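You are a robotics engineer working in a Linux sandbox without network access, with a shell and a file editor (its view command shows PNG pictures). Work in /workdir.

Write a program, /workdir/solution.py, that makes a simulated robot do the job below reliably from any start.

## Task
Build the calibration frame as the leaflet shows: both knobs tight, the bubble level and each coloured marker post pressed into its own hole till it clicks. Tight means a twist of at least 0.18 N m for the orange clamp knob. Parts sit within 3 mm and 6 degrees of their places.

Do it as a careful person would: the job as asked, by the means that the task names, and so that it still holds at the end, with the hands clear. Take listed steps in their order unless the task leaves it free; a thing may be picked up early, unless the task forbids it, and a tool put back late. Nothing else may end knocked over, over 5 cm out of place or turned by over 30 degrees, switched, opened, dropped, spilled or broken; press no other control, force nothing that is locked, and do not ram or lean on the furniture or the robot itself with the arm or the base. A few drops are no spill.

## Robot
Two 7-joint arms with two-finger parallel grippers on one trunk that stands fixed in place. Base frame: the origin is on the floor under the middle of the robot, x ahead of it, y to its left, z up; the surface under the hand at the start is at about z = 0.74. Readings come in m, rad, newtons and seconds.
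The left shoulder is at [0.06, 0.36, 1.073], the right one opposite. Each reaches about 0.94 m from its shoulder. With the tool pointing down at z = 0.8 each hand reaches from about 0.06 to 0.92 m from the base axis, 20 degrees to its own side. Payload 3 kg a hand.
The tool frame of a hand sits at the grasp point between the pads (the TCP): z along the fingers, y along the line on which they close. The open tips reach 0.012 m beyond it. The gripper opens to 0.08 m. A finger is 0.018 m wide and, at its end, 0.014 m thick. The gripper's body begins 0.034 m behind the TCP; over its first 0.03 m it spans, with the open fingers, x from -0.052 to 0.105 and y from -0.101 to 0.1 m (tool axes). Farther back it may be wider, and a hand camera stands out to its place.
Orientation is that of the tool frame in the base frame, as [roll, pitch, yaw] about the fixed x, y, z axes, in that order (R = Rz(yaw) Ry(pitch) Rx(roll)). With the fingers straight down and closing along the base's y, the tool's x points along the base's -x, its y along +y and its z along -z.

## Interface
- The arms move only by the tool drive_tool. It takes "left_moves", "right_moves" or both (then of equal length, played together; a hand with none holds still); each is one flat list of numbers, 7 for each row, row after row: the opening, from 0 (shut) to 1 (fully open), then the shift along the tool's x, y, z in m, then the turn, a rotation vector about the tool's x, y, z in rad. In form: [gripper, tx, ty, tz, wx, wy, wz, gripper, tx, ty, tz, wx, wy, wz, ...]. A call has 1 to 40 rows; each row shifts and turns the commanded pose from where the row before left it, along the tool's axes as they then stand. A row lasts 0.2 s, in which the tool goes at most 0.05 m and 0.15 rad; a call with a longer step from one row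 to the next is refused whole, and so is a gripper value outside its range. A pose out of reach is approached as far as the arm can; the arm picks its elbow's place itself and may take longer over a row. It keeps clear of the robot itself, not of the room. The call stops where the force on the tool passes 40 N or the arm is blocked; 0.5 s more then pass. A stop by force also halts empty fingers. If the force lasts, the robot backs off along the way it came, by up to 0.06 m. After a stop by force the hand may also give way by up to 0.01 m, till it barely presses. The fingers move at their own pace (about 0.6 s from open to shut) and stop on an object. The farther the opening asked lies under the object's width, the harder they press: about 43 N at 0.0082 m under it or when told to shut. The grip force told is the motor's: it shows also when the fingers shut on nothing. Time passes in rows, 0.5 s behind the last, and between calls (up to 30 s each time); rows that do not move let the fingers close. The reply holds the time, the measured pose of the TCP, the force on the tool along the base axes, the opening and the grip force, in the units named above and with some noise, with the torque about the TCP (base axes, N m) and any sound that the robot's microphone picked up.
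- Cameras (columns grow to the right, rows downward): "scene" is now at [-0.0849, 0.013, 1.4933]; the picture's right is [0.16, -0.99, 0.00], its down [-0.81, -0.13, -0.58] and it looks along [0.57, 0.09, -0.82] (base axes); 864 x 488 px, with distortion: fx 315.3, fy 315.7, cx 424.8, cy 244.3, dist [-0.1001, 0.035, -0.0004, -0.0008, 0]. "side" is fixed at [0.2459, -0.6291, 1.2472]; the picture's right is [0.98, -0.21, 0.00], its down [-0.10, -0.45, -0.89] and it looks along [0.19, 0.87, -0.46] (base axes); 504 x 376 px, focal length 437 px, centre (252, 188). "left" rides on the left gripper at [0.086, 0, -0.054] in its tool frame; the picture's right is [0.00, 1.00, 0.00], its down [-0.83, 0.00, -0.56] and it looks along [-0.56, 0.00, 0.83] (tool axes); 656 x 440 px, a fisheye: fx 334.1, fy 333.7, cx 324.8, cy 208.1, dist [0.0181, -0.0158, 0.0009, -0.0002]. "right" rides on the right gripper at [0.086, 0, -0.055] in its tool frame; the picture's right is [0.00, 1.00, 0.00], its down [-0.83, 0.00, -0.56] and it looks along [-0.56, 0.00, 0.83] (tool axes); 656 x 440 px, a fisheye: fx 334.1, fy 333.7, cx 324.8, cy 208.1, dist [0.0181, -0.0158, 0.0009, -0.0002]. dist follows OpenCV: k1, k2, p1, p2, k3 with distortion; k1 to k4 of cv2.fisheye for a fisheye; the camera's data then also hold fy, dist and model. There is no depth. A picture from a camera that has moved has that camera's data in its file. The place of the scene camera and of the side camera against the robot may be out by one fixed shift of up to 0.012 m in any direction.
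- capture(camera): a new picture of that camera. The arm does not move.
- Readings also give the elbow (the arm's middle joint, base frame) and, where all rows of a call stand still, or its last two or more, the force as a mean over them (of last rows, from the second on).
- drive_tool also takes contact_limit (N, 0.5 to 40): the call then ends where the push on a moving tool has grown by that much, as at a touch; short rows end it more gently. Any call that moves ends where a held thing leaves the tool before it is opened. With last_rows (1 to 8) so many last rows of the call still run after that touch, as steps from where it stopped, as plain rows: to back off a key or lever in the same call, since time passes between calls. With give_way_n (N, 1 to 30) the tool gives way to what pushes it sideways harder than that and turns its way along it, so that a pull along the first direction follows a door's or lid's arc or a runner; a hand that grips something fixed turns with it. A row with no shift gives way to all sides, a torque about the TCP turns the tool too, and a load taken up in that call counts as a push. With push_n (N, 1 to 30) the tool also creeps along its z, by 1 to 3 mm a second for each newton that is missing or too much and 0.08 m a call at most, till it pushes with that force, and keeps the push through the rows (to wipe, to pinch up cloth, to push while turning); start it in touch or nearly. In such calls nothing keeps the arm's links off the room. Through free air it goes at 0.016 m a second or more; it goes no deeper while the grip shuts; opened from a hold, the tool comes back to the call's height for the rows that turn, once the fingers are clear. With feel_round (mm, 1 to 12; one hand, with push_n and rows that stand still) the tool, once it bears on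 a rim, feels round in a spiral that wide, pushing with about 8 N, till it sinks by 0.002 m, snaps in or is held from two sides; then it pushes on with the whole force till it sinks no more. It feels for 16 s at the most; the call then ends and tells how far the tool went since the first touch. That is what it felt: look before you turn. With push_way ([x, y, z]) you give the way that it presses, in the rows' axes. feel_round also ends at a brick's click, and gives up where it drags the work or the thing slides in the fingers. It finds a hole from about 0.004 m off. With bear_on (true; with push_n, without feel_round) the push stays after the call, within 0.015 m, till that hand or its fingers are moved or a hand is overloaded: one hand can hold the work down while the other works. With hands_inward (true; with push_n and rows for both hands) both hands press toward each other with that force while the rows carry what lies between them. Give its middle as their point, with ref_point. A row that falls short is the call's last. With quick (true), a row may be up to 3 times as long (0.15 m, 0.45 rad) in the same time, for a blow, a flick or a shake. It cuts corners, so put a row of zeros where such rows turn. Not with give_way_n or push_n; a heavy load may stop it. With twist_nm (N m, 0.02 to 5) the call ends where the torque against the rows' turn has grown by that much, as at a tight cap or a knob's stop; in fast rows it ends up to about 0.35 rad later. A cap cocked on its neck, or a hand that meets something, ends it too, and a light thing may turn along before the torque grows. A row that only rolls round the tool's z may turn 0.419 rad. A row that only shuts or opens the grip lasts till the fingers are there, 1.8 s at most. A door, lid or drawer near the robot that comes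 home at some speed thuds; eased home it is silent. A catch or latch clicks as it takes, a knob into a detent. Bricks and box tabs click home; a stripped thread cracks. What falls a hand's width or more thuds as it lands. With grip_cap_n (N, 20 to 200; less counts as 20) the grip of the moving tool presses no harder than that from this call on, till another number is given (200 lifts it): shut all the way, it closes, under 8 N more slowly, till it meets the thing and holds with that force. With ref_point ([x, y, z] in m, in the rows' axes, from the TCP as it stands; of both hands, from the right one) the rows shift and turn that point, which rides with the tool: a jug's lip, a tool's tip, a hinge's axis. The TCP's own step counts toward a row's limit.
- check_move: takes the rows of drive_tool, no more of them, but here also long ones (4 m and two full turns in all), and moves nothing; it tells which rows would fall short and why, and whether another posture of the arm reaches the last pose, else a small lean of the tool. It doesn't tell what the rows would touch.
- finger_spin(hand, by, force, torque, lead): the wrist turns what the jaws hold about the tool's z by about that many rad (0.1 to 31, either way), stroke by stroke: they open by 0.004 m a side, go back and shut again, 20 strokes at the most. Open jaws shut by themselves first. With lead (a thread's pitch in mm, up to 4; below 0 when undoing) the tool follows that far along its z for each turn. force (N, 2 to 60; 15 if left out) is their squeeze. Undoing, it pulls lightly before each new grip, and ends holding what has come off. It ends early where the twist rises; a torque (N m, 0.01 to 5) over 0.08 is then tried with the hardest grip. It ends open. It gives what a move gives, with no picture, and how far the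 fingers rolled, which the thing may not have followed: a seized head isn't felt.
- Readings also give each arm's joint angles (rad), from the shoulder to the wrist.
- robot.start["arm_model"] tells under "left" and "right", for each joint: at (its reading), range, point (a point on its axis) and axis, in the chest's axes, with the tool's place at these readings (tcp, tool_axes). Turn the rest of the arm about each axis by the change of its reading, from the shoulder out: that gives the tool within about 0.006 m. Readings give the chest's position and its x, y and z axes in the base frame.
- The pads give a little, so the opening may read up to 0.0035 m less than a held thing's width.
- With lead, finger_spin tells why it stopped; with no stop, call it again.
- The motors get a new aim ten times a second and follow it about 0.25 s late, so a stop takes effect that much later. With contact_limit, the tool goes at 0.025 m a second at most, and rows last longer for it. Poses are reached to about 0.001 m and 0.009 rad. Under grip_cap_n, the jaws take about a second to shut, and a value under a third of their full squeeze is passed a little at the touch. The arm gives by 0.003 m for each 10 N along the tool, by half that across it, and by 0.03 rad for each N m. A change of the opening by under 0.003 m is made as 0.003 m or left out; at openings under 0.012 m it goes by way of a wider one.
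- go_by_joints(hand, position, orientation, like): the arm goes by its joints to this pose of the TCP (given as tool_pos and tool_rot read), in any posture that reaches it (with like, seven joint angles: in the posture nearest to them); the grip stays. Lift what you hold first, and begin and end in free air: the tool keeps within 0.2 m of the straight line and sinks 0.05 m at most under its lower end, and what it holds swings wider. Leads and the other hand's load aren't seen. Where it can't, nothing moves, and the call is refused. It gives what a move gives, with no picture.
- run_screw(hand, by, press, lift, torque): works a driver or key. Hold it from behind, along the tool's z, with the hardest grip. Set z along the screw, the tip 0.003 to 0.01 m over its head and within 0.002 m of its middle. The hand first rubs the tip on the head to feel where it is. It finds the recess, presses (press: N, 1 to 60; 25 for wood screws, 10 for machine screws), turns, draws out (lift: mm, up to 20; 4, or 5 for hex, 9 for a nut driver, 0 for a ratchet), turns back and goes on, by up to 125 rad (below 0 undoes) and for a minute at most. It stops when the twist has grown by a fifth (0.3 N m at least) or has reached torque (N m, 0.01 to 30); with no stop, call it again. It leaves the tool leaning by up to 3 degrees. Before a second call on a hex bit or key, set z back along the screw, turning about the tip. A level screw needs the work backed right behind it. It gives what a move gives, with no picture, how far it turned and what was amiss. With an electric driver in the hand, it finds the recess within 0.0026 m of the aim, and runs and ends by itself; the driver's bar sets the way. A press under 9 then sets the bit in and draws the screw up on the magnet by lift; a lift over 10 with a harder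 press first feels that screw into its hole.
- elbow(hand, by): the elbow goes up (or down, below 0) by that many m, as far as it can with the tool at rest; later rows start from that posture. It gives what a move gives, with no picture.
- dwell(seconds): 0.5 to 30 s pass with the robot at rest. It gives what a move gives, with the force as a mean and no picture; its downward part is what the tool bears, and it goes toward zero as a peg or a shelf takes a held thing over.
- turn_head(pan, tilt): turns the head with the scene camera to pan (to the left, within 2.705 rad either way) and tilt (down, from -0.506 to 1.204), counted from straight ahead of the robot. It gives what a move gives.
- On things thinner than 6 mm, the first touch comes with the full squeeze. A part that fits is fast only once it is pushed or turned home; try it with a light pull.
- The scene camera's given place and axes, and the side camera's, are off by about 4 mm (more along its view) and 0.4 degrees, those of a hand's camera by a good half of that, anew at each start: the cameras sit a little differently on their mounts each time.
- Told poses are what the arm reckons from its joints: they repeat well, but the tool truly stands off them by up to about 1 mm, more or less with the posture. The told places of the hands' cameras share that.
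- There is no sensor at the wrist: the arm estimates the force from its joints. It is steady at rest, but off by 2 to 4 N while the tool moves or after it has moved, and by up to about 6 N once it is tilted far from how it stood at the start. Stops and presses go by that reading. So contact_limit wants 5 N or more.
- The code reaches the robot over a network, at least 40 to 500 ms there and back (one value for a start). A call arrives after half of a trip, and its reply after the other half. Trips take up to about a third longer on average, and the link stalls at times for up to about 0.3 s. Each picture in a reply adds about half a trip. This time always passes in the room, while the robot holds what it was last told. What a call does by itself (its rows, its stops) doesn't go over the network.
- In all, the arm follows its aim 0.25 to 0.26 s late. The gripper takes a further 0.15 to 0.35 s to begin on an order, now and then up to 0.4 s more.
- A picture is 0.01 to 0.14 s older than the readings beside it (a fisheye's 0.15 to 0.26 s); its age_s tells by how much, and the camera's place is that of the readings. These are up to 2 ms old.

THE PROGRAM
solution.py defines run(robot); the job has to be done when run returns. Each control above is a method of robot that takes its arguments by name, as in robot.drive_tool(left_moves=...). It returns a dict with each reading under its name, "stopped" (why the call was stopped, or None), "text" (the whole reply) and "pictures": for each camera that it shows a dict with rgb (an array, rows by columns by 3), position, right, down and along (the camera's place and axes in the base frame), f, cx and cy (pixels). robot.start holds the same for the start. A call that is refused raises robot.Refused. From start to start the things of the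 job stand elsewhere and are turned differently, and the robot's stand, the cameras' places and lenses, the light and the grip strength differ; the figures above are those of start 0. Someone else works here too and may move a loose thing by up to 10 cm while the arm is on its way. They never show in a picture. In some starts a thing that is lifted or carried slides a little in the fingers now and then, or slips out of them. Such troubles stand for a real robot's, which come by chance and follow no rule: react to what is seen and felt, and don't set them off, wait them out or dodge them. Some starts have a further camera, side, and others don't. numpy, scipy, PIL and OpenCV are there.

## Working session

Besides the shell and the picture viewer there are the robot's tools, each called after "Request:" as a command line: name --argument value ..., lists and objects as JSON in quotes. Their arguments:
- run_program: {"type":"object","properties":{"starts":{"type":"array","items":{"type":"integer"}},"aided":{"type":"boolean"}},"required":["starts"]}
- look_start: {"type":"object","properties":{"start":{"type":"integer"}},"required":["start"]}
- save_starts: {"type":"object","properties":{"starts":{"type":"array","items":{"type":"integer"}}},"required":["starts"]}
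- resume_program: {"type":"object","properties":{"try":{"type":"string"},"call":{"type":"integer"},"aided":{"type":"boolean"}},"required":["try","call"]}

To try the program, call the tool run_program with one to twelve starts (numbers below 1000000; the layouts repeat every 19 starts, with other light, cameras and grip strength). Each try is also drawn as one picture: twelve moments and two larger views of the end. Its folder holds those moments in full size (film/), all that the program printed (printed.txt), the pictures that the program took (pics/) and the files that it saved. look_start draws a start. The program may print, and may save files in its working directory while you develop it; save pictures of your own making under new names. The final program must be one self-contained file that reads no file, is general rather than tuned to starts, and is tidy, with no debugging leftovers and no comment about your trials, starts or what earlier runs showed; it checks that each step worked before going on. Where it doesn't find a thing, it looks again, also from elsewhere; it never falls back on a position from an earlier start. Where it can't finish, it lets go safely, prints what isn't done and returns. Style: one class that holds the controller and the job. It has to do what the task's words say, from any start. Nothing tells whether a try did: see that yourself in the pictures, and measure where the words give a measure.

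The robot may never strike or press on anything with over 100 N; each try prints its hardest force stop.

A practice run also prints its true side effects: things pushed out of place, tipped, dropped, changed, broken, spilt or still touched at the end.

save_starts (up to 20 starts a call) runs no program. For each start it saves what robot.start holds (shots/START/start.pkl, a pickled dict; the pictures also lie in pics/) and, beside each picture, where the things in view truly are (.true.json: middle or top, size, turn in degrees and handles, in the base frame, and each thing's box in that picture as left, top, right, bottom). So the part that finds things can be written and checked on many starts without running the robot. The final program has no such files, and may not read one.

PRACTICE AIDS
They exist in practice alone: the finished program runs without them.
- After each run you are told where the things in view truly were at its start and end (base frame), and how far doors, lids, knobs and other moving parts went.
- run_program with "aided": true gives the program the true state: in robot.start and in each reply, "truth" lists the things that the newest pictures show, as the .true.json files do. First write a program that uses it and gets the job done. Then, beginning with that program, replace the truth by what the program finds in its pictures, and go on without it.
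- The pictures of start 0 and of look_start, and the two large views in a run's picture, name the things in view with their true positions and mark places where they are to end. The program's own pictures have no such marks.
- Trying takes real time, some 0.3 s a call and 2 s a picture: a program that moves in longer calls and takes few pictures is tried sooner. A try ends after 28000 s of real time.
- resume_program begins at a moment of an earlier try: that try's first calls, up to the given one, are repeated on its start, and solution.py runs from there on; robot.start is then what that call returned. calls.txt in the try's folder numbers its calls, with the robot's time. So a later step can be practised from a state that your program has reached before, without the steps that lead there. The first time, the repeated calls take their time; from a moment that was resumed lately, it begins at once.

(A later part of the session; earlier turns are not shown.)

```bash
cd /workdir; cat dev/c_plan.py
```

```text
# ---------------------------------------------------------------- grips

Grip = namedtuple("Grip", "tools width opening fits cost upright", defaults=[True])
Plan = namedtuple("Plan", "cost picker grip pick placer place")

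DOWN = pose(turn=np.pi * EY)
SPINS = np.arange(24) * np.pi / 12
TILTS = (0.0, 0.26, -0.26, 0.52, -0.44, 0.78)
STROKE_SPINS = 4
PLAY, WIDEST = 0.014, 0.08
NO_PLAN = Plan(np.inf, None, None, None, None, None)


def low_tools(x, floor, yaws, tilt):
    """Tool poses that pinch above x with the fingertips at the floor's height."""
    height = floor + 0.004 * np.cos(tilt) + 0.009 * abs(np.sin(tilt))
    return flat(x, 0, height, yaws) @ DOWN @ pose(turn=tilt * EY) @ pose(-0.008 * EZ)


def lying_grips(name):
    """A lying post is handed over by its collar. Its ball, ends and pin serve to lay it elsewhere."""
    length, level = POSTS[name][2], inverse(SHAPES[name].rests[0])
    places = [(0.0145, 0, 0.0146, play, TILTS, cost) for play, cost in ((PLAY, 0), (0.008, 1))]
    places += [(length - BALL, off, 2 * BALL, PLAY, TILTS, 1) for off in (0, -0.4, 0.4)]
    places += [(length / 2, np.pi / 2, length, min(PLAY, WIDEST - length), TILTS, 1.5)] * (length < WIDEST - 0.008)
    places += [(-0.001, off, 0.0056, 0.009, TILTS[:5], 4) for off in (0, -0.25, 0.25)]
    return [Grip(level @ low_tools(x, 0.0015, [yaw + flip], tilt), width, width + play,
                 x == 0.0145 and flip == tilt == 0, cost + abs(tilt), False)
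            for x, yaw, width, play, tilts, cost in places for flip in (0, np.pi) for tilt in tilts]


def upright_grips(name):
    """An upright post is held by its stem under the ball, or by the ball if the stem is too short."""
    ball_height = POSTS[name][2] - BALL
    height, width, tilts = ball_height - 0.021, 0.008, TILTS[:5]
    if height - 0.0085 < COLLAR:
        height, width, tilts = ball_height, 2 * BALL, TILTS[:1]
    return [Grip(flat(0, 0, height, SPINS) @ DOWN @ pose(turn=tilt * EY) @ pose(-0.0035 * EZ),
                 width, 2 * BALL + PLAY, True, 4 * abs(tilt)) for tilt in tilts]


@lru_cache(None)
def grips_of(name, upright=True):
    """The ways to hold a part; a grip's tool poses, in the part's frame, differ by spins of a round part."""
    if name in POSTS:
        return upright_grips(name) if upright else lying_grips(name)
    if name == "corner":
        return [Grip(low_tools(0, PLATE + 0.0012, [yaw], tilt), 0.037, 0.037 + PLAY, True, 8 * abs(tilt))
                for yaw in (-np.pi / 4, 3 * np.pi / 4) for tilt in TILTS[:4]]
    if name in ARMS:
        return [Grip(low_tools(x, PLATE + 0.0012, [yaw], tilt), 0.026, 0.026 + PLAY, x < 0.09 and tilt < 0.6, 3 * abs(tilt))
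                for x in (0.078, 0.125) for yaw in (0, np.pi) for tilt in TILTS]
    floor, width = (0.0135, 0.026) if name == "level" else (0.0025, 0.0274)
    return [Grip(low_tools(0, 0.0025 if tilt else floor, SPINS, tilt), width, width + PLAY, tilt == 0, abs(tilt))
            for tilt in TILTS]


def is_upright(frame):
    return frame[2, 2] > 0.7


# ---------------------------------------------------------------- reach and clearance

FINE = 0.0025
CLUTTER_HEIGHT = 0.08
SHOULDERS = {hand: np.array([0.06, 0.36 * SIDE[hand], 1.073]) for hand in HANDS}
PARKED = {hand: pose((0.3, 0.55 * SIDE[hand], 1.1)) @ DOWN for hand in HANDS}


def posture(hand, tools):
    """For tool poses: the distance from shoulder to wrist, the last joint's twist and the tool's heading."""
    along = tools[..., :3, 2]
    arm = tools[..., :3, 3] - 0.207 * along - SHOULDERS[hand]
    outward = arm * (1, 1, 0)
    outward = unit(outward - along * (outward * along).sum(-1, keepdims=True))
    twist = np.arctan2(*(-(outward * tools[..., :3, axis]).sum(-1) for axis in (1, 0)))
    twist = wrap(twist + SIDE[hand] * np.pi / 4)
    return norm(arm - 0.088 * outward), twist, twist + np.arctan2(arm[..., 1], arm[..., 0])


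@lru_cache(None)
def hand_cloud(opening):
    fingers = [skin(solid, 0.007) for solid in finger_solids(opening)]
    return np.vstack(fingers + [skin(solid, 0.02, 0.003) for solid in PALM + CAMERA])


def relief(scene, without=()):
    """Two height maps of what stands on the table: with a narrow and with a wide margin."""
    heights = np.kron(scene.clutter, np.full((2, 2), CLUTTER_HEIGHT)).astype(np.float32)
    for name, frame in scene.poses.items():
        if name not in without:
            points = carry(frame, cloud(name))
            np.maximum.at(heights, cell_of(points, FINE), (points[:, 2] - TABLE).astype(np.float32))
    return [TABLE + cv2.dilate(heights + np.float32(above) * (heights > 0), cv2.getStructuringElement(shape, (size, size)))
            for shape, size, above in ((cv2.MORPH_RECT, 3, 0.001), (cv2.MORPH_ELLIPSE, 11, 0.006))]


def intrusion(heights, frames, points):
    """How deep the points of each frame reach into the height map."""
    points = carry(frames, points)
    return (heights[cell_of(points, FINE)] - points[..., 2]).max(-1)


def effort(scene, maps, hand, tools, opening, watched=None):
    """What speaks against each tool pose; infinite where the hand can't get there."""
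    stretch, twist, _ = posture(hand, tools)
    cost = 2 * ramp(stretch, 0.66, 0.708) + (twist / 2.6) ** 4 + ramp(-SIDE[hand] * tools[:, 1, 3], 0, 0.3)
    cost[(np.abs(stretch - 0.504) > 0.204) | (np.abs(twist) > 2.6)] = np.inf
    for heights, penalty in zip(maps, (np.inf, 1.5)):
        possible = np.flatnonzero(np.isfinite(cost))
        cost[possible[intrusion(heights, tools[possible], hand_cloud(opening)) > 0]] += penalty
    if watched is not None:
        sight = watched + np.linspace(0.1, 1, 20)[:, None, None] * (carry(tools, (0.086, 0, -0.075)) - watched)
        cost += (maps[1][cell_of(sight, FINE)] > sight[..., 2]).any(0)
    for tried_hand, tried in scene.failures:
        if tried_hand == hand:
            cost += 3 * ((norm(tools[:, :3, 3] - tried[:3, 3]) < 0.02) & (norm(tools[:, :3, 0] - tried[:3, 0]) < 0.4))
    return cost


def best_tool(scene, maps, hand, name, frame, grip, sweep=0):
    """The cost and the best spin of a grip on a part at this pose, with room to turn by so many spins."""
    watched = carry(frame, 0.02 * EZ if name in POSTS else middle_of(name) + 0.01 * EZ)
    costs = effort(scene, maps, hand, frame @ grip.tools, grip.opening, watched)
    costs = np.mean([np.roll(costs, k) for k in range(sweep + 1)], 0)
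    return costs.min(), grip.tools[costs.argmin()]


# ---------------------------------------------------------------- plans

def cheapest(plans):
    return min([NO_PLAN, *plans], key=lambda plan: plan.cost)


def picks_of(scene, name, fitting=False):
    """The feasible ways to take a part from where it is, as (cost, hand, grip, tool)."""
    frame, maps = scene.poses[name], relief(scene, [name])
    for grip, hand in product(grips_of(name, is_upright(frame)), HANDS):
        if grip.fits or not fitting:
            cost, tool = best_tool(scene, maps, hand, name, frame, grip)
            if np.isfinite(cost):
                yield cost + grip.cost, hand, grip, tool


def turns_over(grip):
    """Whether a post held like this can be passed to the other hand."""
    return grip.fits and (not grip.upright or grip.cost == 0)


def plan_carry(scene, name, picks, goal, without=(), sweep=0):
    """The best way to bring a part to the goal; a post changes hands if it has to stand up or lie down."""
    maps, plans = relief(scene, [name, *without]), []
    for pick_cost, picker, grip, pick in picks:
        placer, final = picker, grip
        if is_upright(goal) != grip.upright:
            placer, final = OTHER[picker], grips_of(name, not grip.upright)[0]
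        if final is grip or turns_over(grip):
            cost, place = best_tool(scene, maps, placer, name, goal, final, sweep)
            plans.append(Plan(pick_cost + cost, picker, grip, pick, placer, place))
    return cheapest(plans)


def plan_meeting(scene, name, collar_hand):
    """A pose for a post, leaning towards one hand, at which it can change hands; and both tools in its frame."""
    ball_hand, maps = OTHER[collar_hand], relief(scene, [name])
    along, across = (unit(np.array([0, sign * SIDE[ball_hand], 1])) for sign in (1, -1))
    places = grid(np.arange(0.42, 0.68, 0.03), np.arange(-0.15, 0.25, 0.03), TABLE + np.arange(0.09, 0.24, 0.02))
    frames = moved(np.tile(pose(turn=np.stack([-across, np.cross(across, along), along], 1)), (len(places), 1, 1)), places)
    tools = {collar_hand: grips_of(name, False)[0].tools[0], ball_hand: grips_of(name)[0].tools[len(SPINS) // 2]}
    others = {other: frame for other, frame in scene.poses.items() if other != name}
    costs = 12 * places[:, 2] + 6 * ramp(scene.depth[cell_of(places)], 0.15, 0.03) + 2 * np.abs(places[:, 1])
    costs += 1.5 * ramp(distances(others)[cell_of(places)], 0.07, 0)
    costs += sum(effort(scene, maps, hand, moved(frames @ tools[hand], -0.015 * EZ), 0.04) for hand in HANDS)
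    if np.isinf(costs.min()):
        raise RuntimeError(f"there is no room to pass the {name} from hand to hand")
    return frames[costs.argmin()], tools


def plan_fit(scene, name, picks=None):
    """The best way to bring a part straight to its seat."""
    picks = picks_of(scene, name, fitting=True) if picks is None else picks
    seat = scene.poses[base_of(name)] @ seat_of(name)
    return plan_carry(scene, name, picks, seat, ("corner", KNOBS.get(name)), STROKE_SPINS * (name in KNOBS))


def with_pose(scene, poses):
    return changed(scene, poses=scene.poses | poses)


def best_apart(states, costs, count, apart):
    """The cheapest (x, y, yaw) states that are not close to each other."""
    for _ in range(count):
        if np.isfinite(costs.min()):
            state = states[costs.argmin()]
            near = norm(states[:, :2] - state[:2]) + 0.15 * np.abs(wrap(states[:, 2] - state[2])) < apart
            yield costs.min(), state
            costs = np.where(near, np.inf, costs)


def plan_aside(scene, name, picks):
    """A free place on the table from which a part can be fitted, and the way to lay it there."""
    rest, whole = SHAPES[name].rests[0], assembled(scene.site)
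    others = {other: frame for other, frame in scene.poses.items() if other != name}
    room = np.minimum.reduce([distances(others), distances(whole), scene.depth - 0.02,
                              CELL * distance_transform_edt(scene.clutter == 0)])
    states = grid(np.arange(0.3, 0.85, 0.02), np.arange(-0.5, 0.6, 0.02), SPINS[::3 if name in (*ARMS, *POSTS) else 24])
    frames = flat(states[:, 0], states[:, 1], TABLE, states[:, 2]) @ rest
    free, middles = room[cell_of(carry(frames, cloud(name, 0.03)))].min(1), carry(frames, middle_of(name))
    tall = distances(others | whole, 0.05)[cell_of(middles)]
    costs = np.where(free < 0.025, np.inf, 3 * ramp(free, 0.06, 0.025) + 2 * ramp(tall, 0.13, 0.05) + strain(middles))
    costs += 2 * norm(middles - scene.poses[name][:3, 3])
    options, built = [(NO_PLAN, None)], {part: whole[part] for part in ("corner", *PARTS[:PARTS.index(name)])}
    for cost, (x, y, yaw) in best_apart(states, costs, 24, 0.07):
        spot = flat(x, y, TABLE, yaw) @ rest
        plan = plan_carry(scene, name, picks, spot)
        if np.isfinite(plan.cost):
            onward = min(plan_fit(with_pose(scene, built | {name: spot}), name).cost, 20)
            options.append((plan._replace(cost=cost + plan.cost + onward), spot))
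    return min(options, key=lambda option: option[0].cost)


def strain(points):
    """How hard it is for the farther of the two hands to get to the points."""
    farther = np.max([norm((points - shoulder)[..., :2]) for shoulder in SHOULDERS.values()], 0)
    return np.square(ramp(farther, 0.62, 1.02)) * 4


def plan_tightening(scene):
    """One hand holds the long arm's end while the other turns the knobs: (cost, holder, hold, tools by knob)."""
    options, arm = [(np.inf, None, None, None)], scene.poses["long arm"]
    holds = np.vstack([low_tools(0.228, PLATE + 0.0012, [yaw], tilt)
                       for yaw, tilt in ((0, 0.44), (0, 0.7), (np.pi, -0.26), (np.pi, -0.44), (0, -0.44), (np.pi, 0.7))])
    maps, share = relief(scene, ("corner", *ARMS, *KNOBS)), np.linspace(0, 1, 20)[:, None]
    for holder in HANDS:
        turner = OTHER[holder]
        turns = {knob: best_tool(scene, maps, turner, knob, scene.poses[knob], grips_of(knob)[0], STROKE_SPINS)
                 for knob in KNOBS}
        lanes = cKDTree(np.vstack([(1 - share) * scene.poses[knob][:2, 3] + share * end[:2] for knob in KNOBS
                                   for end in (SHOULDERS[turner], PARKED[turner][:2, 3])]))
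        for hold, cost in zip(holds, effort(scene, maps, holder, arm @ holds, 2 * BAR_HALF + PLAY)):
            forearm = (1 - share) * carry(arm @ hold, -0.22 * EZ) + share * SHOULDERS[holder]
            gap = min(lanes.query(carry(arm @ hold, hand_cloud(0.04))[::3, :2])[0].min() - 0.12,
                      lanes.query(forearm[:, :2])[0].min() - 0.17)
            if gap > 0:
                cost += 2 * ramp(gap, 0.02, 0) + sum(turn[0] for turn in turns.values())
                options.append((cost, holder, hold, {knob: turn[1] for knob, turn in turns.items()}))
    return min(options, key=lambda option: option[0])


@lru_cache(None)
def footprint(name):
    """Points in the corner's frame that must be clear of this part before it is its turn."""
    earlier = assembled(SAME, [arm for arm in ARMS if PARTS.index(arm) < PARTS.index(name)])
    points = [carry(frame, cloud(part, 0.02)) for part, frame in earlier.items()]
    jaws = grid((0.07, 0.085, 0.228), (-0.04, -0.027, 0.027, 0.04), [0])
    points += [carry(earlier[arm], jaws[jaws[:, 0] < ARMS[arm][0]]) for arm in ARMS if arm in earlier]
    return np.unique(np.round(np.vstack(points) * (1, 1, 0), 3), axis=0)


def in_the_way(scene, name, sites, margin):
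    """Whether a loose part lies where the frame is to be, for each of these poses of the corner."""
    return distances({name: scene.poses[name]})[cell_of(carry(sites, footprint(name)))].min(-1) < margin


def site_cost(scene, site):
    """What it takes to build the frame with the corner at this pose, step by step."""
    cost, whole = 0.0, assembled(site)
    gone = {name: pose((2, 2, TABLE)) for name in PARTS if in_the_way(scene, name, site, 0.018)}
    if site is not scene.poses["corner"]:
        cost += plan_carry(with_pose(scene, gone), "corner", picks_of(scene, "corner"), site).cost
    scene = with_pose(scene, gone | {"corner": site})
    for name in PARTS:
        if np.isinf(cost):
            break
        step = plan_fit(scene, name).cost
        if np.isinf(step):
            step = plan_fit(scene, name, [(4, hand, grips_of(name)[0], None) for hand in HANDS]).cost
            if name not in gone:
                step += 6 * (name in POSTS and is_upright(scene.poses[name])) + 6 * (not any(picks_of(scene, name)))
        scene = with_pose(scene, {name: whole[name]})
        cost += step + (plan_tightening(scene)[0] if name == "second knob" else 0)
    return cost


def plan_site(scene):
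    """Where to put the corner piece so that the frame can be built with the least trouble."""
    corner = scene.poses["corner"]
    states = np.vstack([[*corner[:2, 3], yaw_of(corner)], grid(np.arange(0.32, 0.8, 0.015), np.arange(-0.15, 0.45, 0.015), SPINS)])
    sites = flat(states[:, 0], states[:, 1], TABLE, states[:, 2])
    fixed = {name: frame for name, frame in scene.poses.items() if name in (*LEAFLETS, "rack")}
    room = np.minimum.reduce([distances(fixed), scene.depth - 0.01, CELL * distance_transform_edt(scene.clutter == 0)])
    work = carry(sites, np.array([frame[:3, 3] for name, frame in assembled(SAME).items() if name not in ARMS]))
    costs = strain(work).sum(1) / 2 + ramp(distances(scene.poses, 0.07)[cell_of(work)], 0.13, 0.06).sum(1)
    costs += 3 * ramp(np.abs(np.cos(states[:, 2])), 0.6, 1) + 3 * norm(states[:, :2] - corner[:2, 3])
    costs[room[cell_of(carry(sites, footprint("level")))].min(1) < 0.02] = np.inf
    keep = np.isfinite(costs)
    for name in PARTS:
        costs[keep] += 4 * in_the_way(scene, name, sites[keep], 0.018)
    costs[0] -= 1
    best = (np.inf, None)
    for rank, (_, (x, y, yaw)) in enumerate(best_apart(states, costs, 60, 0.045)):
        if rank >= 12 and np.isfinite(best[0]):
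            break
        site = corner if (x, y) == tuple(corner[:2, 3]) else flat(x, y, TABLE, yaw)
        best = min(best, (site_cost(scene, site) + 3 * norm(site[:3, 3] - corner[:3, 3]), site), key=lambda entry: entry[0])
    return best
```

```bash
cd /workdir; sed -n 1,270p dev/d_robot.py
```

```text
# ---------------------------------------------------------------- the controller and the job

HOVER = 0.05
STILL = np.zeros(6)
PAD = 0.0035 * EZ
TIGHT = 0.25
VIEWPOINTS = ((0.44, 0.40, 0.28, 0.0), (0.56, 0.25, 0.24, 0.0), (0.58, 0.32, 0.28, -1.5),
              (0.56, 0.05, 0.26, 1.1), (0.42, 0.02, 0.29, 0.0))


def glide(hand, start, goal, stride):
    """Tool poses from start to goal along a straight line, turning the way that the wrist can."""
    swing = posture(hand, goal)[2] - posture(hand, start)[2]
    lean, shift = turn_of(inverse(start) @ flat(0, 0, 0, -swing) @ goal), goal[:3, 3] - start[:3, 3]
    count = int(max(norm(shift) / stride, (abs(swing) + norm(lean)) / 0.13)) + 1
    return np.array([pose(start[:3, 3] + t * shift, (flat(0, 0, 0, t * swing) @ start @ pose(turn=t * lean))[:3, :3])
                     for t in np.linspace(0, 1, count + 1)])


def gap_between(first, second):
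    """How far two poses are apart, with a turn counted at a finger's length."""
    return norm(first[:3, 3] - second[:3, 3]) + 0.04 * norm(turn_of(inverse(first) @ second))


def entry_height(name):
    """How far above its seat a part first meets what it is fitted to."""
    if name in ARMS or name in KNOBS:
        return STUD_TOP - (PLATE if name in ARMS else BAR_TOP)
    return PIN if name in POSTS else SOCKET_TOP - PLATE


class FrameBuilder:
    """Moves the robot and does the job. A setback is raised as a RuntimeError and leads to a fresh look."""

    def __init__(self, robot):
        self.robot, self.reading = robot, robot.start
        self.openings = dict.fromkeys(HANDS, WIDEST)
        self.fixes, self.table_colours = {}, {}
        self.scene = self.load = None
        self.snapped = False
        self.tight = []
        self.surveys = 0

    # ------------------------------------------------------------ moving

    def tool(self, hand):
        axes = Rotation.from_euler("xyz", self.reading[f"{hand}_tool_rot"]).as_matrix()
        return pose(self.reading[f"{hand}_tool_pos"], axes)

    def height(self, hand):
        return self.reading[f"{hand}_tool_pos"][2]

    def holds(self, hand, width):
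        return max(width - 0.005, 0.0015) < self.reading[f"{hand}_opening"] < width + 0.0025

    def play(self, hand, rows, **options):
        """Plays rows of opening, shift and turn; tells whether they were stopped."""
        for first in range(0, len(rows), 40):
            moves = np.array(rows[first:first + 40]) / (WIDEST, 1, 1, 1, 1, 1, 1)
            self.reading = self.robot.drive_tool(**{f"{hand}_moves": moves.ravel().tolist()}, **options)
            self.snapped |= any(sound in str(self.reading.get("heard")) for sound in ("snap", "click"))
            load = self.load
            if load and self.reading[f"{load.hand}_opening"] < max(min(load.grip.width, 0.012) - 0.005, 0.0015):
                self.load = None
                raise RuntimeError(f"the {load.name} slipped out of the fingers")
            if self.reading["stopped"]:
                return True
        return False

    def drive(self, hand, steps, **options):
        return self.play(hand, [(self.openings[hand], *step) for step in steps], **options)

    def jaws(self, hand, opening):
        self.openings[hand] = opening
        self.drive(hand, [STILL])

    def nudge(self, hand, shift, stride=0.04, **options):
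        """Shifts the commanded pose along the base's axes."""
        count = int(norm(shift) / stride) + 1
        return self.drive(hand, [(*(shift @ self.tool(hand)[:3, :3] / count), 0, 0, 0)] * count, **options)

    def fail(self, hand, tool, reason):
        """Notes a tool pose that did not work, so that the next plan takes another."""
        if self.scene:
            self.scene.failures.append((hand, tool))
        raise RuntimeError(reason)

    def move(self, hand, goal, stride=0.04):
        if gap_between(self.tool(hand), goal) > 0.0005:
            path = glide(hand, self.tool(hand), goal, stride)
            if self.drive(hand, [(*step[:3, 3], *turn_of(step)) for step in inverse(path[:-1]) @ path[1:]]):
                if gap_between(self.tool(hand), goal) > 0.03:
                    self.fail(hand, goal, f"the {hand} hand was stopped on its way")

    def settle(self, hand, goal):
        """Goes to a pose close by and corrects what is left over."""
        for _ in range(3):
            self.move(hand, goal, 0.02)
        if gap_between(self.tool(hand), goal) > 0.004:
            self.fail(hand, goal, f"the {hand} hand falls short of its aim")

    def travel(self, hand, goal, opening=None):
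        """Goes to a pose over everything that lies between, no higher than that needs."""
        start, load, points = self.tool(hand), self.load, hand_cloud(max(self.openings[hand], opening or 0, 0.04))
        if load and load.hand == hand:
            points = np.vstack([points, carry(load.frame, cloud(load.name, 0.01))])
        path = glide(hand, start, goal, 0.01)
        level = (path[:, 2, 3] + intrusion(relief(self.scene, [load and load.name])[1], path, points)).max() + 0.01
        up, over = (moved(end, max(level - end[2, 3], 0) * EZ) for end in (start, goal))
        self.move(hand, up, 0.02)
        self.openings[hand] = opening or self.openings[hand]
        self.move(hand, over)
        self.move(hand, goal, 0.02)

    def park(self, hand):
        if gap_between(self.tool(hand), PARKED[hand]) > 0.03:
            self.travel(hand, PARKED[hand], WIDEST)

    def lower(self, hand, height, stride=0.002):
        """Feels its way down to a height; tells how far above it the tool has come to rest."""
        for _ in range(5):
            before = self.height(hand)
            if before - height < 0.0005:
                break
            self.nudge(hand, (height - before) * EZ, stride, contact_limit=6)
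            if before - self.height(hand) < 0.001:
                break
        return self.height(hand) - height

    def press(self, hand, most):
        """Presses down step by step until a snap is heard or the force is reached, then eases off."""
        resting, start, total = self.reading[f"{hand}_ft_force"][2], self.height(hand), 0.0
        while not self.snapped and total < 0.016 and self.reading[f"{hand}_ft_force"][2] - resting < most:
            total += 0.0015
            if self.nudge(hand, -0.0015 * EZ):
                return
        self.nudge(hand, (total - (start - self.height(hand))) * EZ, 0.004)

    # ------------------------------------------------------------ looking

    def look(self, hand, table=None):
        self.reading = self.robot.dwell(seconds=0.5)
        picture = self.robot.capture(camera=hand)["pictures"][hand]
        blockers = [(self.tool(seen), (PALM[:2] if seen == hand else PALM + CAMERA)
                     + finger_solids(self.reading[f"{seen}_opening"])) for seen in HANDS]
        return make_view(picture, self.fixes.get(hand, SAME), blockers, table)

    def survey(self):
        """Looks over the whole table with both hands, from other places each time."""
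        views, old = {hand: [] for hand in HANDS}, self.scene
        for hand in HANDS:
            self.move(hand, moved(self.tool(hand), max(1.1 - self.height(hand), 0) * EZ))
        for hand in HANDS:
            self.move(hand, PARKED[hand])
        for hand in HANDS:
            for x, y, height, yaw in VIEWPOINTS:
                x, yaw = x + (0, 0.05, -0.05)[self.surveys % 3], yaw + (0, 0.4, -0.4)[self.surveys % 3]
                self.move(hand, flat(x, SIDE[hand] * y, TABLE + height, SIDE[hand] * yaw) @ DOWN)
                views[hand].append(self.look(hand))
            self.move(hand, PARKED[hand])
            self.table_colours[hand] = np.median([view.table for view in views[hand]], 0)
        self.surveys += 1
        scene = take_stock(sum(views.values(), []), old.fitted if old else [])
        landmarks = {name: frame for name, frame in scene.poses.items() if name not in (*LEAFLETS, *POSTS)}
        if not self.fixes and len(landmarks) > 2:
            self.fixes = {hand: calibrate(views[hand], landmarks) for hand in HANDS}
            scene = take_stock(sum(views.values(), []), [])
        self.scene = changed(scene, failures=old.failures if old else [], site=None)
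        self.tight = [knob for knob in self.tight if knob in scene.fitted]
        self.update({})

    def update(self, poses):
        """Takes new poses over; what is fitted keeps to its seat."""
        self.scene.poses.update(poses)
        for name in self.scene.fitted:
            if name not in ARMS:
                self.scene.poses[name] = self.scene.poses[base_of(name)] @ seat_of(name)

    def locate(self, hand, name):
        """Finds a loose part where it is expected or nearby, if need be from higher up."""
        expected = self.scene.poses[name]
        others = {other: frame for other, frame in self.scene.poses.items() if other != name}
        near = CELLS[(norm(CELLS - carry(expected, middle_of(name))) < 0.22) & (self.scene.depth.ravel() > 0)]
        for rise in (0, 0.13):
            self.move(hand, moved(self.tool(hand), rise * EZ))
            views = [self.look(hand)]
            score, frame = best_fit(views, name, [expected], others)
            if score < 0.7:
                score, frame = best_fit(views, name, [expected, *search(masked(views, others), name, near)], others)
            if score > (EXPECTED if gap_between(frame, expected) < 0.004 else FOUND):
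                return self.update({name: frame})
        raise RuntimeError(f"the {name} is not where it was")

    def track(self, view, names):
        """Refines where these parts of the frame are, moving them as one."""
        parts = {name: self.scene.poses[name] for name in names}
        best = fit([view], parts, self.scene.poses)
        if best[0] < 0.6:
            shifted = ({name: moved(frame, shift) for name, frame in parts.items()} for shift in 0.006 * spokes(6))
            best = max([best, *(fit([view], start, self.scene.poses) for start in shifted)], key=lambda entry: entry[0])
        if best[0] < EXPECTED:
            raise RuntimeError("the frame is not where it was")
        self.update(best[1])

    def measure_load(self, views, play=(0.0008, 0.0015, 0.03)):
        """Finds the held part in the fingers, where it may have slid down; tells how far it has moved."""
        load, tool = self.load, self.tool(self.load.hand)
        across, along, pitch = play
        slack = spread((across, 0.0005, along), (0.005, pitch, 0.005), tool[:3, :3])
        starts = [moved(tool @ load.frame, -slide * EZ) for slide in (0, 0.004, 0.008)]
        fits = [best_fit(views, load.name, [start], {}, slack=slack, centre=carry(tool, PAD), reaches=(7, 4, 2, 2))
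                for start in starts]
        score, frame = fits[int(np.argmax([entry[0] for entry in fits] - 0.04 * np.arange(len(fits))))]
        if score < 0.2:
            raise RuntimeError(f"the {load.name} is not held as it should be")
        self.update({load.name: frame})
        load.frame, before = inverse(tool) @ frame, load.frame
        return gap_between(load.frame, before)

    # ------------------------------------------------------------ taking and putting down

    def close_on(self, hand, tool, grip):
        """Comes down from above a grip's tool pose and shuts the jaws."""
        self.settle(hand, moved(tool, HOVER * EZ))
        if self.lower(hand, tool[2, 3], 0.005) > 0.002:
            self.fail(hand, tool, f"the {hand} fingers met something on their way down")
        self.move(hand, moved(tool, (self.height(hand) - tool[2, 3]) * EZ))
        self.jaws(hand, 0)
        if not self.holds(hand, grip.width):
            self.fail(hand, tool, f"the {hand} jaws did not shut on the part as planned")

    def take(self, name, plan):
        """Picks a part up for the hand that will place it. False if it has been moved and needs a new plan."""
        if not self.load:
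            hand, expected = plan.picker, self.scene.poses[name] @ plan.pick
            self.park(OTHER[hand])
            self.travel(hand, moved(expected, HOVER * EZ), plan.grip.opening)
            self.locate(hand, name)
            tool = self.scene.poses[name] @ plan.pick
            if gap_between(tool, expected) > 0.006:
                return False
            self.close_on(hand, tool, plan.grip)
            self.load = SimpleNamespace(name=name, hand=hand, grip=plan.grip, frame=inverse(plan.pick))
            self.nudge(hand, 0.015 * EZ, 0.005)
        if plan.placer != self.load.hand:
            self.hand_over()
        self.load.frame = self.load.frame @ flat(0, 0, 0, yaw_of(inverse(plan.place @ self.load.frame)))
        return True

    def hand_over(self):
        """Passes a post on: one hand has it by the collar, the other from the ball's end."""
        load, giver = self.load, self.load.hand
        taker, grip = OTHER[giver], grips_of(load.name, not load.grip.upright)[0]
        meeting, tools = plan_meeting(self.scene, load.name, giver if grip.upright else taker)
        load.frame = inverse(tools[giver])
        self.travel(giver, meeting @ tools[giver])
        try:
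            self.travel(taker, meeting @ tools[taker] @ pose(-0.12 * EZ), grip.opening)
            self.settle(taker, meeting @ tools[taker] @ pose(-HOVER * EZ))
            self.measure_load([self.look(hand, self.table_colours[hand]) for hand in HANDS], (0.003, 0.003, 0.12))
            tool = self.tool(giver) @ load.frame @ tools[taker]
            self.settle(taker, tool @ pose(-HOVER * EZ))
            self.move(taker, tool, 0.008)
            self.settle(taker, tool)
            self.jaws(taker, 0)
            if not self.holds(taker, grip.width):
                self.fail(taker, tool, f"the {taker} hand missed the {load.name}")
            self.load = SimpleNamespace(name=load.name, hand=taker, grip=grip, frame=inverse(tools[taker]))
```

```bash
cd /workdir; sed -n 271,520p dev/d_robot.py; cat dev/trailer.py; cat dev/tools.py
```

```text
            self.jaws(giver, load.grip.opening)
        finally:
            free = OTHER[self.load.hand] if self.load else taker
            self.jaws(free, max(self.openings[free], grip.opening))
            self.move(free, self.tool(free) @ pose(-0.12 * EZ), 0.02)
        self.park(giver)

    def let_go(self, hand, opening):
        self.load = None
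        self.jaws(hand, opening)
        self.nudge(hand, HOVER * EZ, 0.015)

    def put_down(self, goal):
        """Sets the held part down on the table and looks where it has come to lie."""
        load = self.load
        tool = goal @ inverse(load.frame)
        self.travel(load.hand, moved(tool, 0.018 * EZ))
        self.settle(load.hand, moved(tool, 0.018 * EZ))
        if self.lower(load.hand, tool[2, 3] - 0.0003) > 0.012:
            self.fail(load.hand, tool, f"something lies where the {load.name} was to go")
        self.update({load.name: goal})
        self.let_go(load.hand, load.grip.opening)
        self.locate(load.hand, load.name)

    def picks(self, name):
        load = self.load
        return [(0, load.hand, load.grip, None)] if load else list(picks_of(self.scene, name))

    def set_aside(self, name):
        """Lays a part on a free place, or first a neighbour that keeps the hands from it."""
        scene, middle = self.scene, self.scene.poses[name][:3, 3]
        loose = [part for part in PARTS if part not in scene.fitted and norm(scene.poses[part][:3, 3] - middle) < 0.2]
        for part in [name] if self.load else sorted(loose, key=lambda part: norm(scene.poses[part][:3, 3] - middle)):
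            plan, spot = plan_aside(scene, part, self.picks(part))
            if np.isfinite(plan.cost):
                return self.take(part, plan) and self.put_down(spot)
        raise RuntimeError(f"neither hand can move the {name}")

    # ------------------------------------------------------------ fitting

    def seat(self, name):
        return self.scene.poses[base_of(name)] @ seat_of(name)

    def aim(self, name, rise=0.0):
        """The tool pose that puts the held part so far above its seat."""
        return moved(self.seat(name) @ inverse(self.load.frame), rise * EZ)

    def bases(self, name):
        return [base_of(name)] if name in POSTS else ["corner"] + [arm for arm in ARMS if arm in self.scene.fitted]

    def sink_by_feel(self, name, hand):
        """Lowers an arm, a knob or the level, feeling round wherever it bears on a rim."""
        floor, slack = (0.004, 0.0035) if name in KNOBS else (0.0, 0.004)
        for _ in range(4):
            if self.lower(hand, self.aim(name, floor - 0.001)[2, 3]) < slack + 0.001:
                return
            self.drive(hand, [STILL] * 10, push_n=12 if name in ARMS else 8, feel_round=5 if name in ARMS else 4,
                       push_way=(-self.tool(hand)[2, :3]).tolist())
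        self.fail(hand, self.aim(name), f"the {name} does not go down onto its seat")

    def sink_by_sight(self, name, hand):
        """Lowers a post into its hole. Where its pin lands on the bar, the picture tells how far off it is."""
        for attempt in range(6):
            if self.lower(hand, self.aim(name)[2, 3]) < 0.0045 or self.snapped:
                return
            view, tool = self.look(hand), self.tool(hand)
            standing = tool @ self.load.frame
            standing = moved(standing, (TABLE + BAR_TOP - standing[2, 3]) * EZ)
            slack = spread((0.002, 0.002, 0.0003), (0.02, 0.02, 0.001))
            score, frame = best_fit([view], name, [standing], {}, slack=slack, centre=standing[:3, 3])
            if score > 0.2:
                self.load.frame = inverse(tool) @ frame
                self.update({name: frame})
            self.track(view, self.bases(name))
            self.nudge(hand, 0.004 * EZ)
            self.settle(hand, moved(self.aim(name, PIN + 0.003), 0.001 * (attempt > 0) * spokes(4)[attempt % 4]))
        self.fail(hand, self.aim(name), f"the {name} does not find its hole")

    def fit_held(self, name):
        """Fits the held part, lets go of it and checks it by sight."""
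        hand, grip, entry = self.load.hand, self.load.grip, entry_height(name)
        self.travel(hand, self.aim(name, entry + 0.018))
        view = self.look(hand)
        if self.measure_load([view]) > 0.003 and name not in POSTS:
            return self.set_aside(name)
        self.track(view, self.bases(name))
        self.settle(hand, self.aim(name, entry + 0.004))
        self.snapped = False
        (self.sink_by_sight if name in POSTS else self.sink_by_feel)(name, hand)
        self.update({name: self.seat(name)})
        self.scene.fitted.append(name)
        self.load = None
        if name in KNOBS:
            self.start_thread(hand, grip)
        elif name not in ARMS:
            self.press(hand, 24)
        self.let_go(hand, grip.opening)
        if (name in POSTS or name == "level") and not self.snapped:
            self.press_from_above(name, hand)
        self.confirm(name, hand)

    def press_from_above(self, name, hand):
        """Presses a part that has not clicked yet with the shut fingertips."""
        top = carry(self.seat(name), cloud(name)[:, 2].max() * EZ)
        tool = moved(self.tool(hand), top - carry(self.tool(hand), 0.012 * EZ))
        self.jaws(hand, 0)
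        self.settle(hand, moved(tool, 0.008 * EZ))
        self.lower(hand, tool[2, 3])
        self.press(hand, 30)
        self.nudge(hand, 0.03 * EZ, 0.015)
        self.jaws(hand, 0.05)

    def confirm(self, name, hand):
        view = self.look(hand)
        self.track(view, self.bases(name))
        slack = spread((0.001, 0.001, 0.005), [0.005] * 3) if name in KNOBS else RESTING
        score, frame = best_fit([view], name, [self.seat(name)], self.scene.poses, slack=slack)
        if score < EXPECTED or norm(carry(frame, middle_of(name)) - carry(self.seat(name), middle_of(name)))  > 0.007:
            raise RuntimeError(f"the {name} does not show on its seat")
        self.update({name: frame})

    # ------------------------------------------------------------ the knobs

    def stroke(self, hand, width, angle=STROKE_SPINS * SPINS[1]):
        """Grips a knob, turns it, lets go and turns back; tells the twist that it took."""
        step = np.array([0, 0, 0.001 / (2 * np.pi), 0, 0, 1]) * angle / 3
        self.openings[hand] = 0
        self.drive(hand, [STILL] + [step] * 3)
        gripped, twist = self.holds(hand, width), self.reading[f"{hand}_ft_torque"][2]
        self.jaws(hand, width + 0.008)
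        twist -= self.reading[f"{hand}_ft_torque"][2]
        self.drive(hand, [-step] * 3)
        if not gripped:
            raise RuntimeError("the jaws lost the knob")
        return abs(twist)

    def start_thread(self, hand, grip):
        self.nudge(hand, -0.0005 * EZ)
        for _ in range(8):
            self.stroke(hand, grip.width)

    def tighten(self):
        """One hand holds the frame by its long arm while the other screws both knobs tight."""
        cost, holder, hold, tools = plan_tightening(self.scene)
        if np.isinf(cost):
            raise RuntimeError("the hands can't hold the frame and turn the knobs where it stands")
        turner, grip = OTHER[holder], grips_of("first knob")[0]
        self.park(turner)
        self.travel(holder, moved(self.scene.poses["long arm"] @ hold, HOVER * EZ), grip.opening)
        self.track(self.look(holder), self.bases("level"))
        self.close_on(holder, self.scene.poses["long arm"] @ hold, grips_of("long arm")[0])
        for knob in [knob for knob in KNOBS if knob not in self.tight]:
            self.travel(turner, moved(self.seat(knob) @ tools[knob], HOVER * EZ), grip.opening)
            self.track(self.look(turner), self.bases(knob))
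            self.close_on(turner, self.seat(knob) @ tools[knob], grip)
            twists = [0.0, 0.0]
            while min(twists[-2:]) < TIGHT:
                if len(twists) > 60:
                    raise RuntimeError(f"the {knob} does not get tight")
                twists.append(self.stroke(turner, grip.width, *[0.4] * (twists[-1] > 0.13)))
            self.tight.append(knob)
            self.let_go(turner, grip.opening)
            self.confirm(knob, turner)
        self.park(turner)
        self.let_go(holder, grip.opening)

    # ------------------------------------------------------------ the job

    def open_points(self):
        fitted = self.scene.fitted if self.scene else []
        return ([f"the {name} is not fitted" for name in PARTS if name not in fitted]
                + [f"the {knob} is not tight" for knob in KNOBS if knob not in self.tight])

    def advance(self):
        """Does the next thing that the leaflet's order and the state of the table call for."""
        scene = self.scene
        for name in ("corner", *PARTS):
            if name not in scene.poses:
                raise RuntimeError(f"the {name} is not to be seen")
        if scene.site is None:
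            scene.site = scene.poses["corner"] if scene.fitted else plan_site(scene)[1]
            if scene.site is None:
                raise RuntimeError("there is no room to build the frame")
        for name in PARTS:
            if name not in scene.fitted and in_the_way(scene, name, scene.site, 0.011):
                return self.set_aside(name)
        if not scene.fitted and gap_between(scene.poses["corner"], scene.site) > 0.012:
            plan = plan_carry(scene, "corner", picks_of(scene, "corner"), scene.site)
            if np.isinf(plan.cost):
                raise RuntimeError("neither hand can bring the corner piece to its place")
            return self.take("corner", plan) and self.put_down(scene.site)
        if set(KNOBS) <= set(scene.fitted) and len(self.tight) < len(KNOBS):
            return self.tighten()
        name = next(name for name in PARTS if name not in scene.fitted)
        plan = plan_fit(scene, name)
        if np.isinf(plan.cost):
            return self.set_aside(name)
        return self.take(name, plan) and self.fit_held(name)

    def free_hands(self):
        """Lets go of the work, lays a held part down and takes both hands up."""
        for hand in HANDS:
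            if not (self.load and self.load.hand == hand):
                self.jaws(hand, max(self.openings[hand], min(self.reading[f"{hand}_opening"] + PLAY, WIDEST), 0.033))
            if self.height(hand) < TABLE + 0.12:
                self.nudge(hand, 0.04 * EZ, 0.01)
        if self.load:
            self.park(OTHER[self.load.hand])
            self.set_aside(self.load.name)

    def run(self):
        surveyed, setbacks = False, 0
        for _ in range(120):
            try:
                if not surveyed:
                    if self.scene:
                        self.free_hands()
                    self.survey()
                    if not self.open_points():
                        return
                    surveyed = True
                self.advance()
                surveyed = bool(self.open_points())
            except (RuntimeError, self.robot.Refused) as setback:
                print(f"Setback: {setback}.")
                surveyed, setbacks = False, setbacks + 1
                if setbacks > 8:
                    break
        self.give_up()

    def give_up(self):
        """Sets down whatever is still held, clears the hands and says what is left to do."""
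        with suppress(RuntimeError, self.robot.Refused):
            if self.load:
                self.lower(self.load.hand, TABLE + 0.015, 0.005)
                self.let_go(self.load.hand, self.load.grip.opening)
            self.free_hands()
            for hand in HANDS:
                self.park(hand)
        print("Not done: " + "; ".join(self.open_points() or ["the last check"]) + ".")


def run(robot):
    FrameBuilder(robot).run()


# ======== development trailer
import pickle as _pk, time as _tm, traceback as _tb
_L = []
_STOP = globals().get("_STOP", {})
def _say(*a):
    _L.append(" ".join(str(x) for x in a))
def _f(v):
    if isinstance(v, np.ndarray):
        if v.shape == (4, 4): return "<%s y%.0f t%.0f>" % (np.round(v[:3, 3] * 1000, 1).tolist(), np.degrees(yaw_of(v)), np.degrees(np.arccos(min(1, abs(v[2, 2])))))
        return str(np.round(v, 4).tolist())
    if isinstance(v, (float, np.floating)): return "%.4f" % v
    if isinstance(v, Plan): return "plan(%.1f %s %s w%s)" % (v.cost, v.picker, v.placer, v.grip.width)
    if isinstance(v, (str, int, bool, type(None), np.bool_)): return str(v)
    return "."
_depth = [0]; _calls = [0]; _pics = []; _events = []
def _wrap(name, enter):
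    old = getattr(FrameBuilder, name)
    def new(self, *a, **k):
        head = " " * _depth[0] + name + "(" + ",".join(_f(x) for x in a) + ")"
        if enter: _say("%d %.0fs" % (_calls[0], self.reading["time"]), head)
        _depth[0] += 1
        try: r = old(self, *a, **k)
        finally: _depth[0] -= 1
        if not enter:
            h = a[0] if a and isinstance(a[0], str) and a[0] in HANDS else None
            x = "" if not h else " z=%.1f F=%s o=%.1f g=%s" % (1000 * (self.height(h) - TABLE), self.reading[h + "_ft_force"], 1000 * self.reading[h + "_opening"], self.reading[h + "_finger_force"])
            if name == "stroke":
                if _L[-1].startswith("  tw"): _L[-1] += " %.2f" % r
                else: _say("  tw %.2f" % r)
            else: _say("%d" % _calls[0], head, "->", _f(r), x)
        return r
    setattr(FrameBuilder, name, new)
for _n in "survey take hand_over put_down set_aside fit_held press_from_above confirm tighten free_hands give_up".split(): _wrap(_n, True)
for _n in "lower press measure_load stroke close_on".split(): _wrap(_n, False)
_fit = fit; _quiet = [False]
def fit(views, parts, others, *a, **k):
    r = _fit(views, parts, others, *a, **k)
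    if len(views) <= 2:
        n = list(parts)[0]; d = (carry(r[1][n], middle_of(n)) - carry(parts[n], middle_of(n))) * 1000
        _say("      fit p%d" % views[0].number, "+".join(x[:6] for x in parts), "%.2f" % r[0], np.round(d, 1).tolist(), np.round(np.degrees(turn_of(r[1][n] @ inverse(parts[n]))), 1).tolist())
        _events.append(([v.number for v in views], parts, dict(others), a, k, r))
    return r
_mv = make_view
def make_view(picture, fix, blockers, table=None):
    v = _mv(picture, fix, blockers, table); v.number = len(_pics)
    _pics.append((picture, fix, [(t, [tuple(x) for x in s]) for t, s in blockers], table, _truth[0]))
    return v
_truth = [None]
class _Robot:
    def __init__(s, r): s.r = r; s.start = r.start; s.Refused = r.Refused
    def __getattr__(s, name):
        def call(**k):
            _calls[0] += 1
            r = getattr(s.r, name)(**k)
            if r.get("truth"): _truth[0] = r["truth"]
            ex = [l.split("; the commanded")[0] for l in r["text"].split("\n") if not l.startswith(("time", "left", "right", "chest", "head", "stops so")) and "changed by as much" not in l]
            if name != "capture" and ex: _say("   !", _calls[0], ex)
            return r
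        return call
_print = print
def print(*a):
    _print(*a); _say("#####", _calls[0], *a)
def run(robot):
    b = FrameBuilder(_Robot(robot)); t = _tm.time()
    try:
        globals().get("_main", lambda b: b.run())(b)
    except Exception:
        print(_tb.format_exc()[-900:])
    finally:
        _print("calls", _calls[0], "pics", len(_pics), "sim %.0f real %.0f" % (b.reading["time"], _tm.time() - t), "asides", sum("set_aside" in l for l in _L))
        open("log.txt", "w").write("\n".join(_L) + "\n")
        _pk.dump((_pics, _events, b.scene and vars(b.scene), b.fixes, b.table_colours), open("data.pkl", "wb"))
import glob,pickle,sys
src=''.join(open('/workdir/dev/'+f).read() for f in sorted(__import__('os').listdir('/workdir/dev')) if f[1]=='_' and f[0] in 'abcd' and f.endswith('.py'))
exec(src)
np.set_printoptions(precision=4,suppress=True,linewidth=200)
def mount_of(start,h):
    p=start['pictures'][h]; told=pose(p['position'],np.stack([p[k] for k in ('right','down','along')],1))
    return inverse(pose(start[h+'_tool_pos'],Rotation.from_euler('xyz',start[h+'_tool_rot']).as_matrix()))@told
def lv(f,mount,fix=np.eye(4)):
    r=pickle.load(open(f,'rb')); h,p=list(r['pictures'].items())[0]
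    v=make_view(p,fix,[(eye_of(p)@inverse(mount),PALM[:2]+finger_solids(r['last'][h+'_opening']))]); v.rgb=p['rgb']; v.truth=r.get('truth'); return v
def gam(im,g=0.6): return (255*(im/255.)**g).astype('uint8')
def sheet(ims,n,f):
    ims=list(ims)
    while len(ims)%n: ims.append(ims[0]*0)
    cv2.imwrite('/workdir/pics/'+f+'.png',np.vstack([np.hstack(ims[i:i+n]) for i in range(0,len(ims),n)])[:,:,::-1])
def draw(v,items,k=2,blockers=[]):
    im=cv2.resize(gam(v.rgb),None,fx=k,fy=k,interpolation=cv2.INTER_CUBIC)
    for name,T in items:
        e=find_edges(v,name,T,2,[(t,SHAPES[n].solids) for n,t in items if n!=name]+blockers)
        for u,w in zip(project(v,e[:,:3]),e[:,7]):
            cv2.circle(im,tuple(int(round(x)) for x in (u+0.5)*k-0.5),1,(255,0,255) if w>0.15 else (0,255,255),-1)
    return np.ascontiguousarray(im[::-1,::-1])
def show(T): return np.round(np.r_[T[:3,3]*1000,np.degrees(turn_of(T))],2)
def survey_of(n,fix=None):
    st,out=pickle.load(open(glob.glob('/workdir/runs/019_start%d/survey.pkl'%n)[0],'rb')); vs=[]; truth={}
    for h,p,last,t in out:
        v=make_view(p,np.eye(4) if fix is None else fix[h],[(eye_of(p)@inverse(mount_of(st,h)),PALM[:2]+finger_solids(last[h+'_opening']))]); v.rgb=p['rgb']; v.side=h; vs.append(v)
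        for x in t: truth[x['name'],tuple(x['centre'])]=x
    return vs,list(truth.values())
def true_poses(truth):
    out={}; k=0
    for t in truth:
        n,c,a=t['name'],np.array(t['centre']),np.radians(t['yaw'])
        base=flat(c[0],c[1],TABLE,a)
        if 'corner' in n: out['corner']=base@pose((-0.0305,-0.0305,0))
        elif 'frame arm' in n: out[n.split()[0]+' arm']=base@pose((-(ARMS[n.split()[0]+' arm'][0]+BAR_START)/2,0,0))
        elif 'knob' in n and k<2: out[list(KNOBS)[k]]=base; k+=1
        elif 'level' in n: out['level']=base
        elif 'post' in n:
            m=n.split()[0]+' post'
            out[m]=flat(c[0],c[1],c[2]-POSTS[m][2]/2) if t['tilt']<20 else flat(c[0],c[1],TABLE,a+np.pi)@pose((-POSTS[m][2]/2,0,0))@SHAPES[m].rests[0]
        elif 'calibration' in n: out['leaflet']=flat(c[0],c[1],TABLE,a+np.pi/2)@pose((-0.0965,0,0))@SHAPES['leaflet'].rests[0]
    if 'blue post' in out: out['rack']=flat(out['blue post'][0,3]-0.048,out['blue post'][1,3],TABLE)
    return out
```

Request:
run_program --starts '[0]' --aided true

```text
start 0: the program ran to its end; ended at 990 s after 587 calls; force stops 0; side effects: none; picture: runs/021_start0/film.png
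truly, at the start (base frame, m): steel corner piece middle [0.472, 0.091, 0.758], turned -19.0 degrees; long frame arm middle [0.497, 0.421, 0.753], turned -169.0 degrees; short frame arm middle [0.581, 0.203, 0.753], turned 93.0 degrees; orange clamp knob middle [0.638, -0.062, 0.746], turned -18.0 degrees; orange clamp knob middle [0.433, 0.245, 0.746], turned 123.0 degrees; bubble level middle [0.559, -0.128, 0.75], turned 56.0 degrees; yellow marker post middle [0.47, -0.094, 0.748], turned -140.0 degrees; red marker post middle [0.447, -0.18, 0.791], turned 180.0 degrees; green marker post middle [0.333, -0.087, 0.748], turned 146.0 degrees; blue marker post middle [0.543, -0.18, 0.797], turned 180.0 degrees; white marker post middle [0.591, -0.18, 0.785], turned 180.0 degrees; calibration frame leaflet middle [0.829, 0.103, 0.873], turned -92.0 degrees
truly, at the end (base frame, m): steel corner piece middle [0.521, 0.035, 0.758], turned 105.0 degrees; long frame arm middle [0.488, 0.364, 0.753], turned -172.0 degrees; short frame arm middle [0.581, 0.203, 0.753], turned 93.0 degrees; orange clamp knob middle [0.638, -0.062, 0.746], turned -18.0 degrees; orange clamp knob middle [0.433, 0.245, 0.746], turned 123.0 degrees; bubble level middle [0.559, -0.128, 0.75], turned 56.0 degrees; yellow marker post middle [0.47, -0.094, 0.748], turned -140.0 degrees; red marker post middle [0.447, -0.18, 0.791], turned 180.0 degrees; green marker post middle [0.333, -0.087, 0.748], turned 146.0 degrees; blue marker post middle [0.543, -0.18, 0.797], turned 180.0 degrees; white marker post middle [0.591, -0.18, 0.785], turned 180.0 degrees; white spacer middle [0.395, -0.53, 0.753], turned -90.0 degrees; white spacer middle [0.395, -0.475, 0.753], turned -90.0 degrees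; battery pack middle [0.485, -0.5, 0.751], turned -90.0 degrees; gear motor middle [0.485, -0.623, 0.752], turned 90.0 degrees
Setback: the frame is not where it was.
Setback: the frame is not where it was.
Setback: the frame is not where it was.
Setback: the frame is not where it was.
Setback: the frame is not where it was.
Setback: the long arm slipped out of the fingers.
Setback: the frame is not where it was.
Setback: the long arm slipped out of the fingers.
Setback: neither hand can move the long arm.
Not done: the long arm is not fitted; the short arm is not fitted; the first knob is not fitted; the second knob is not fitted; the level is not fitted; the green post is not fitted; the red post is not fitted; the yellow post is not fitted; the blue post is not fitted; the white post is not fitted; the first knob is not tight; the second knob is not tight.
calls 587 pics 112 sim 990 real 929 asides 11
```

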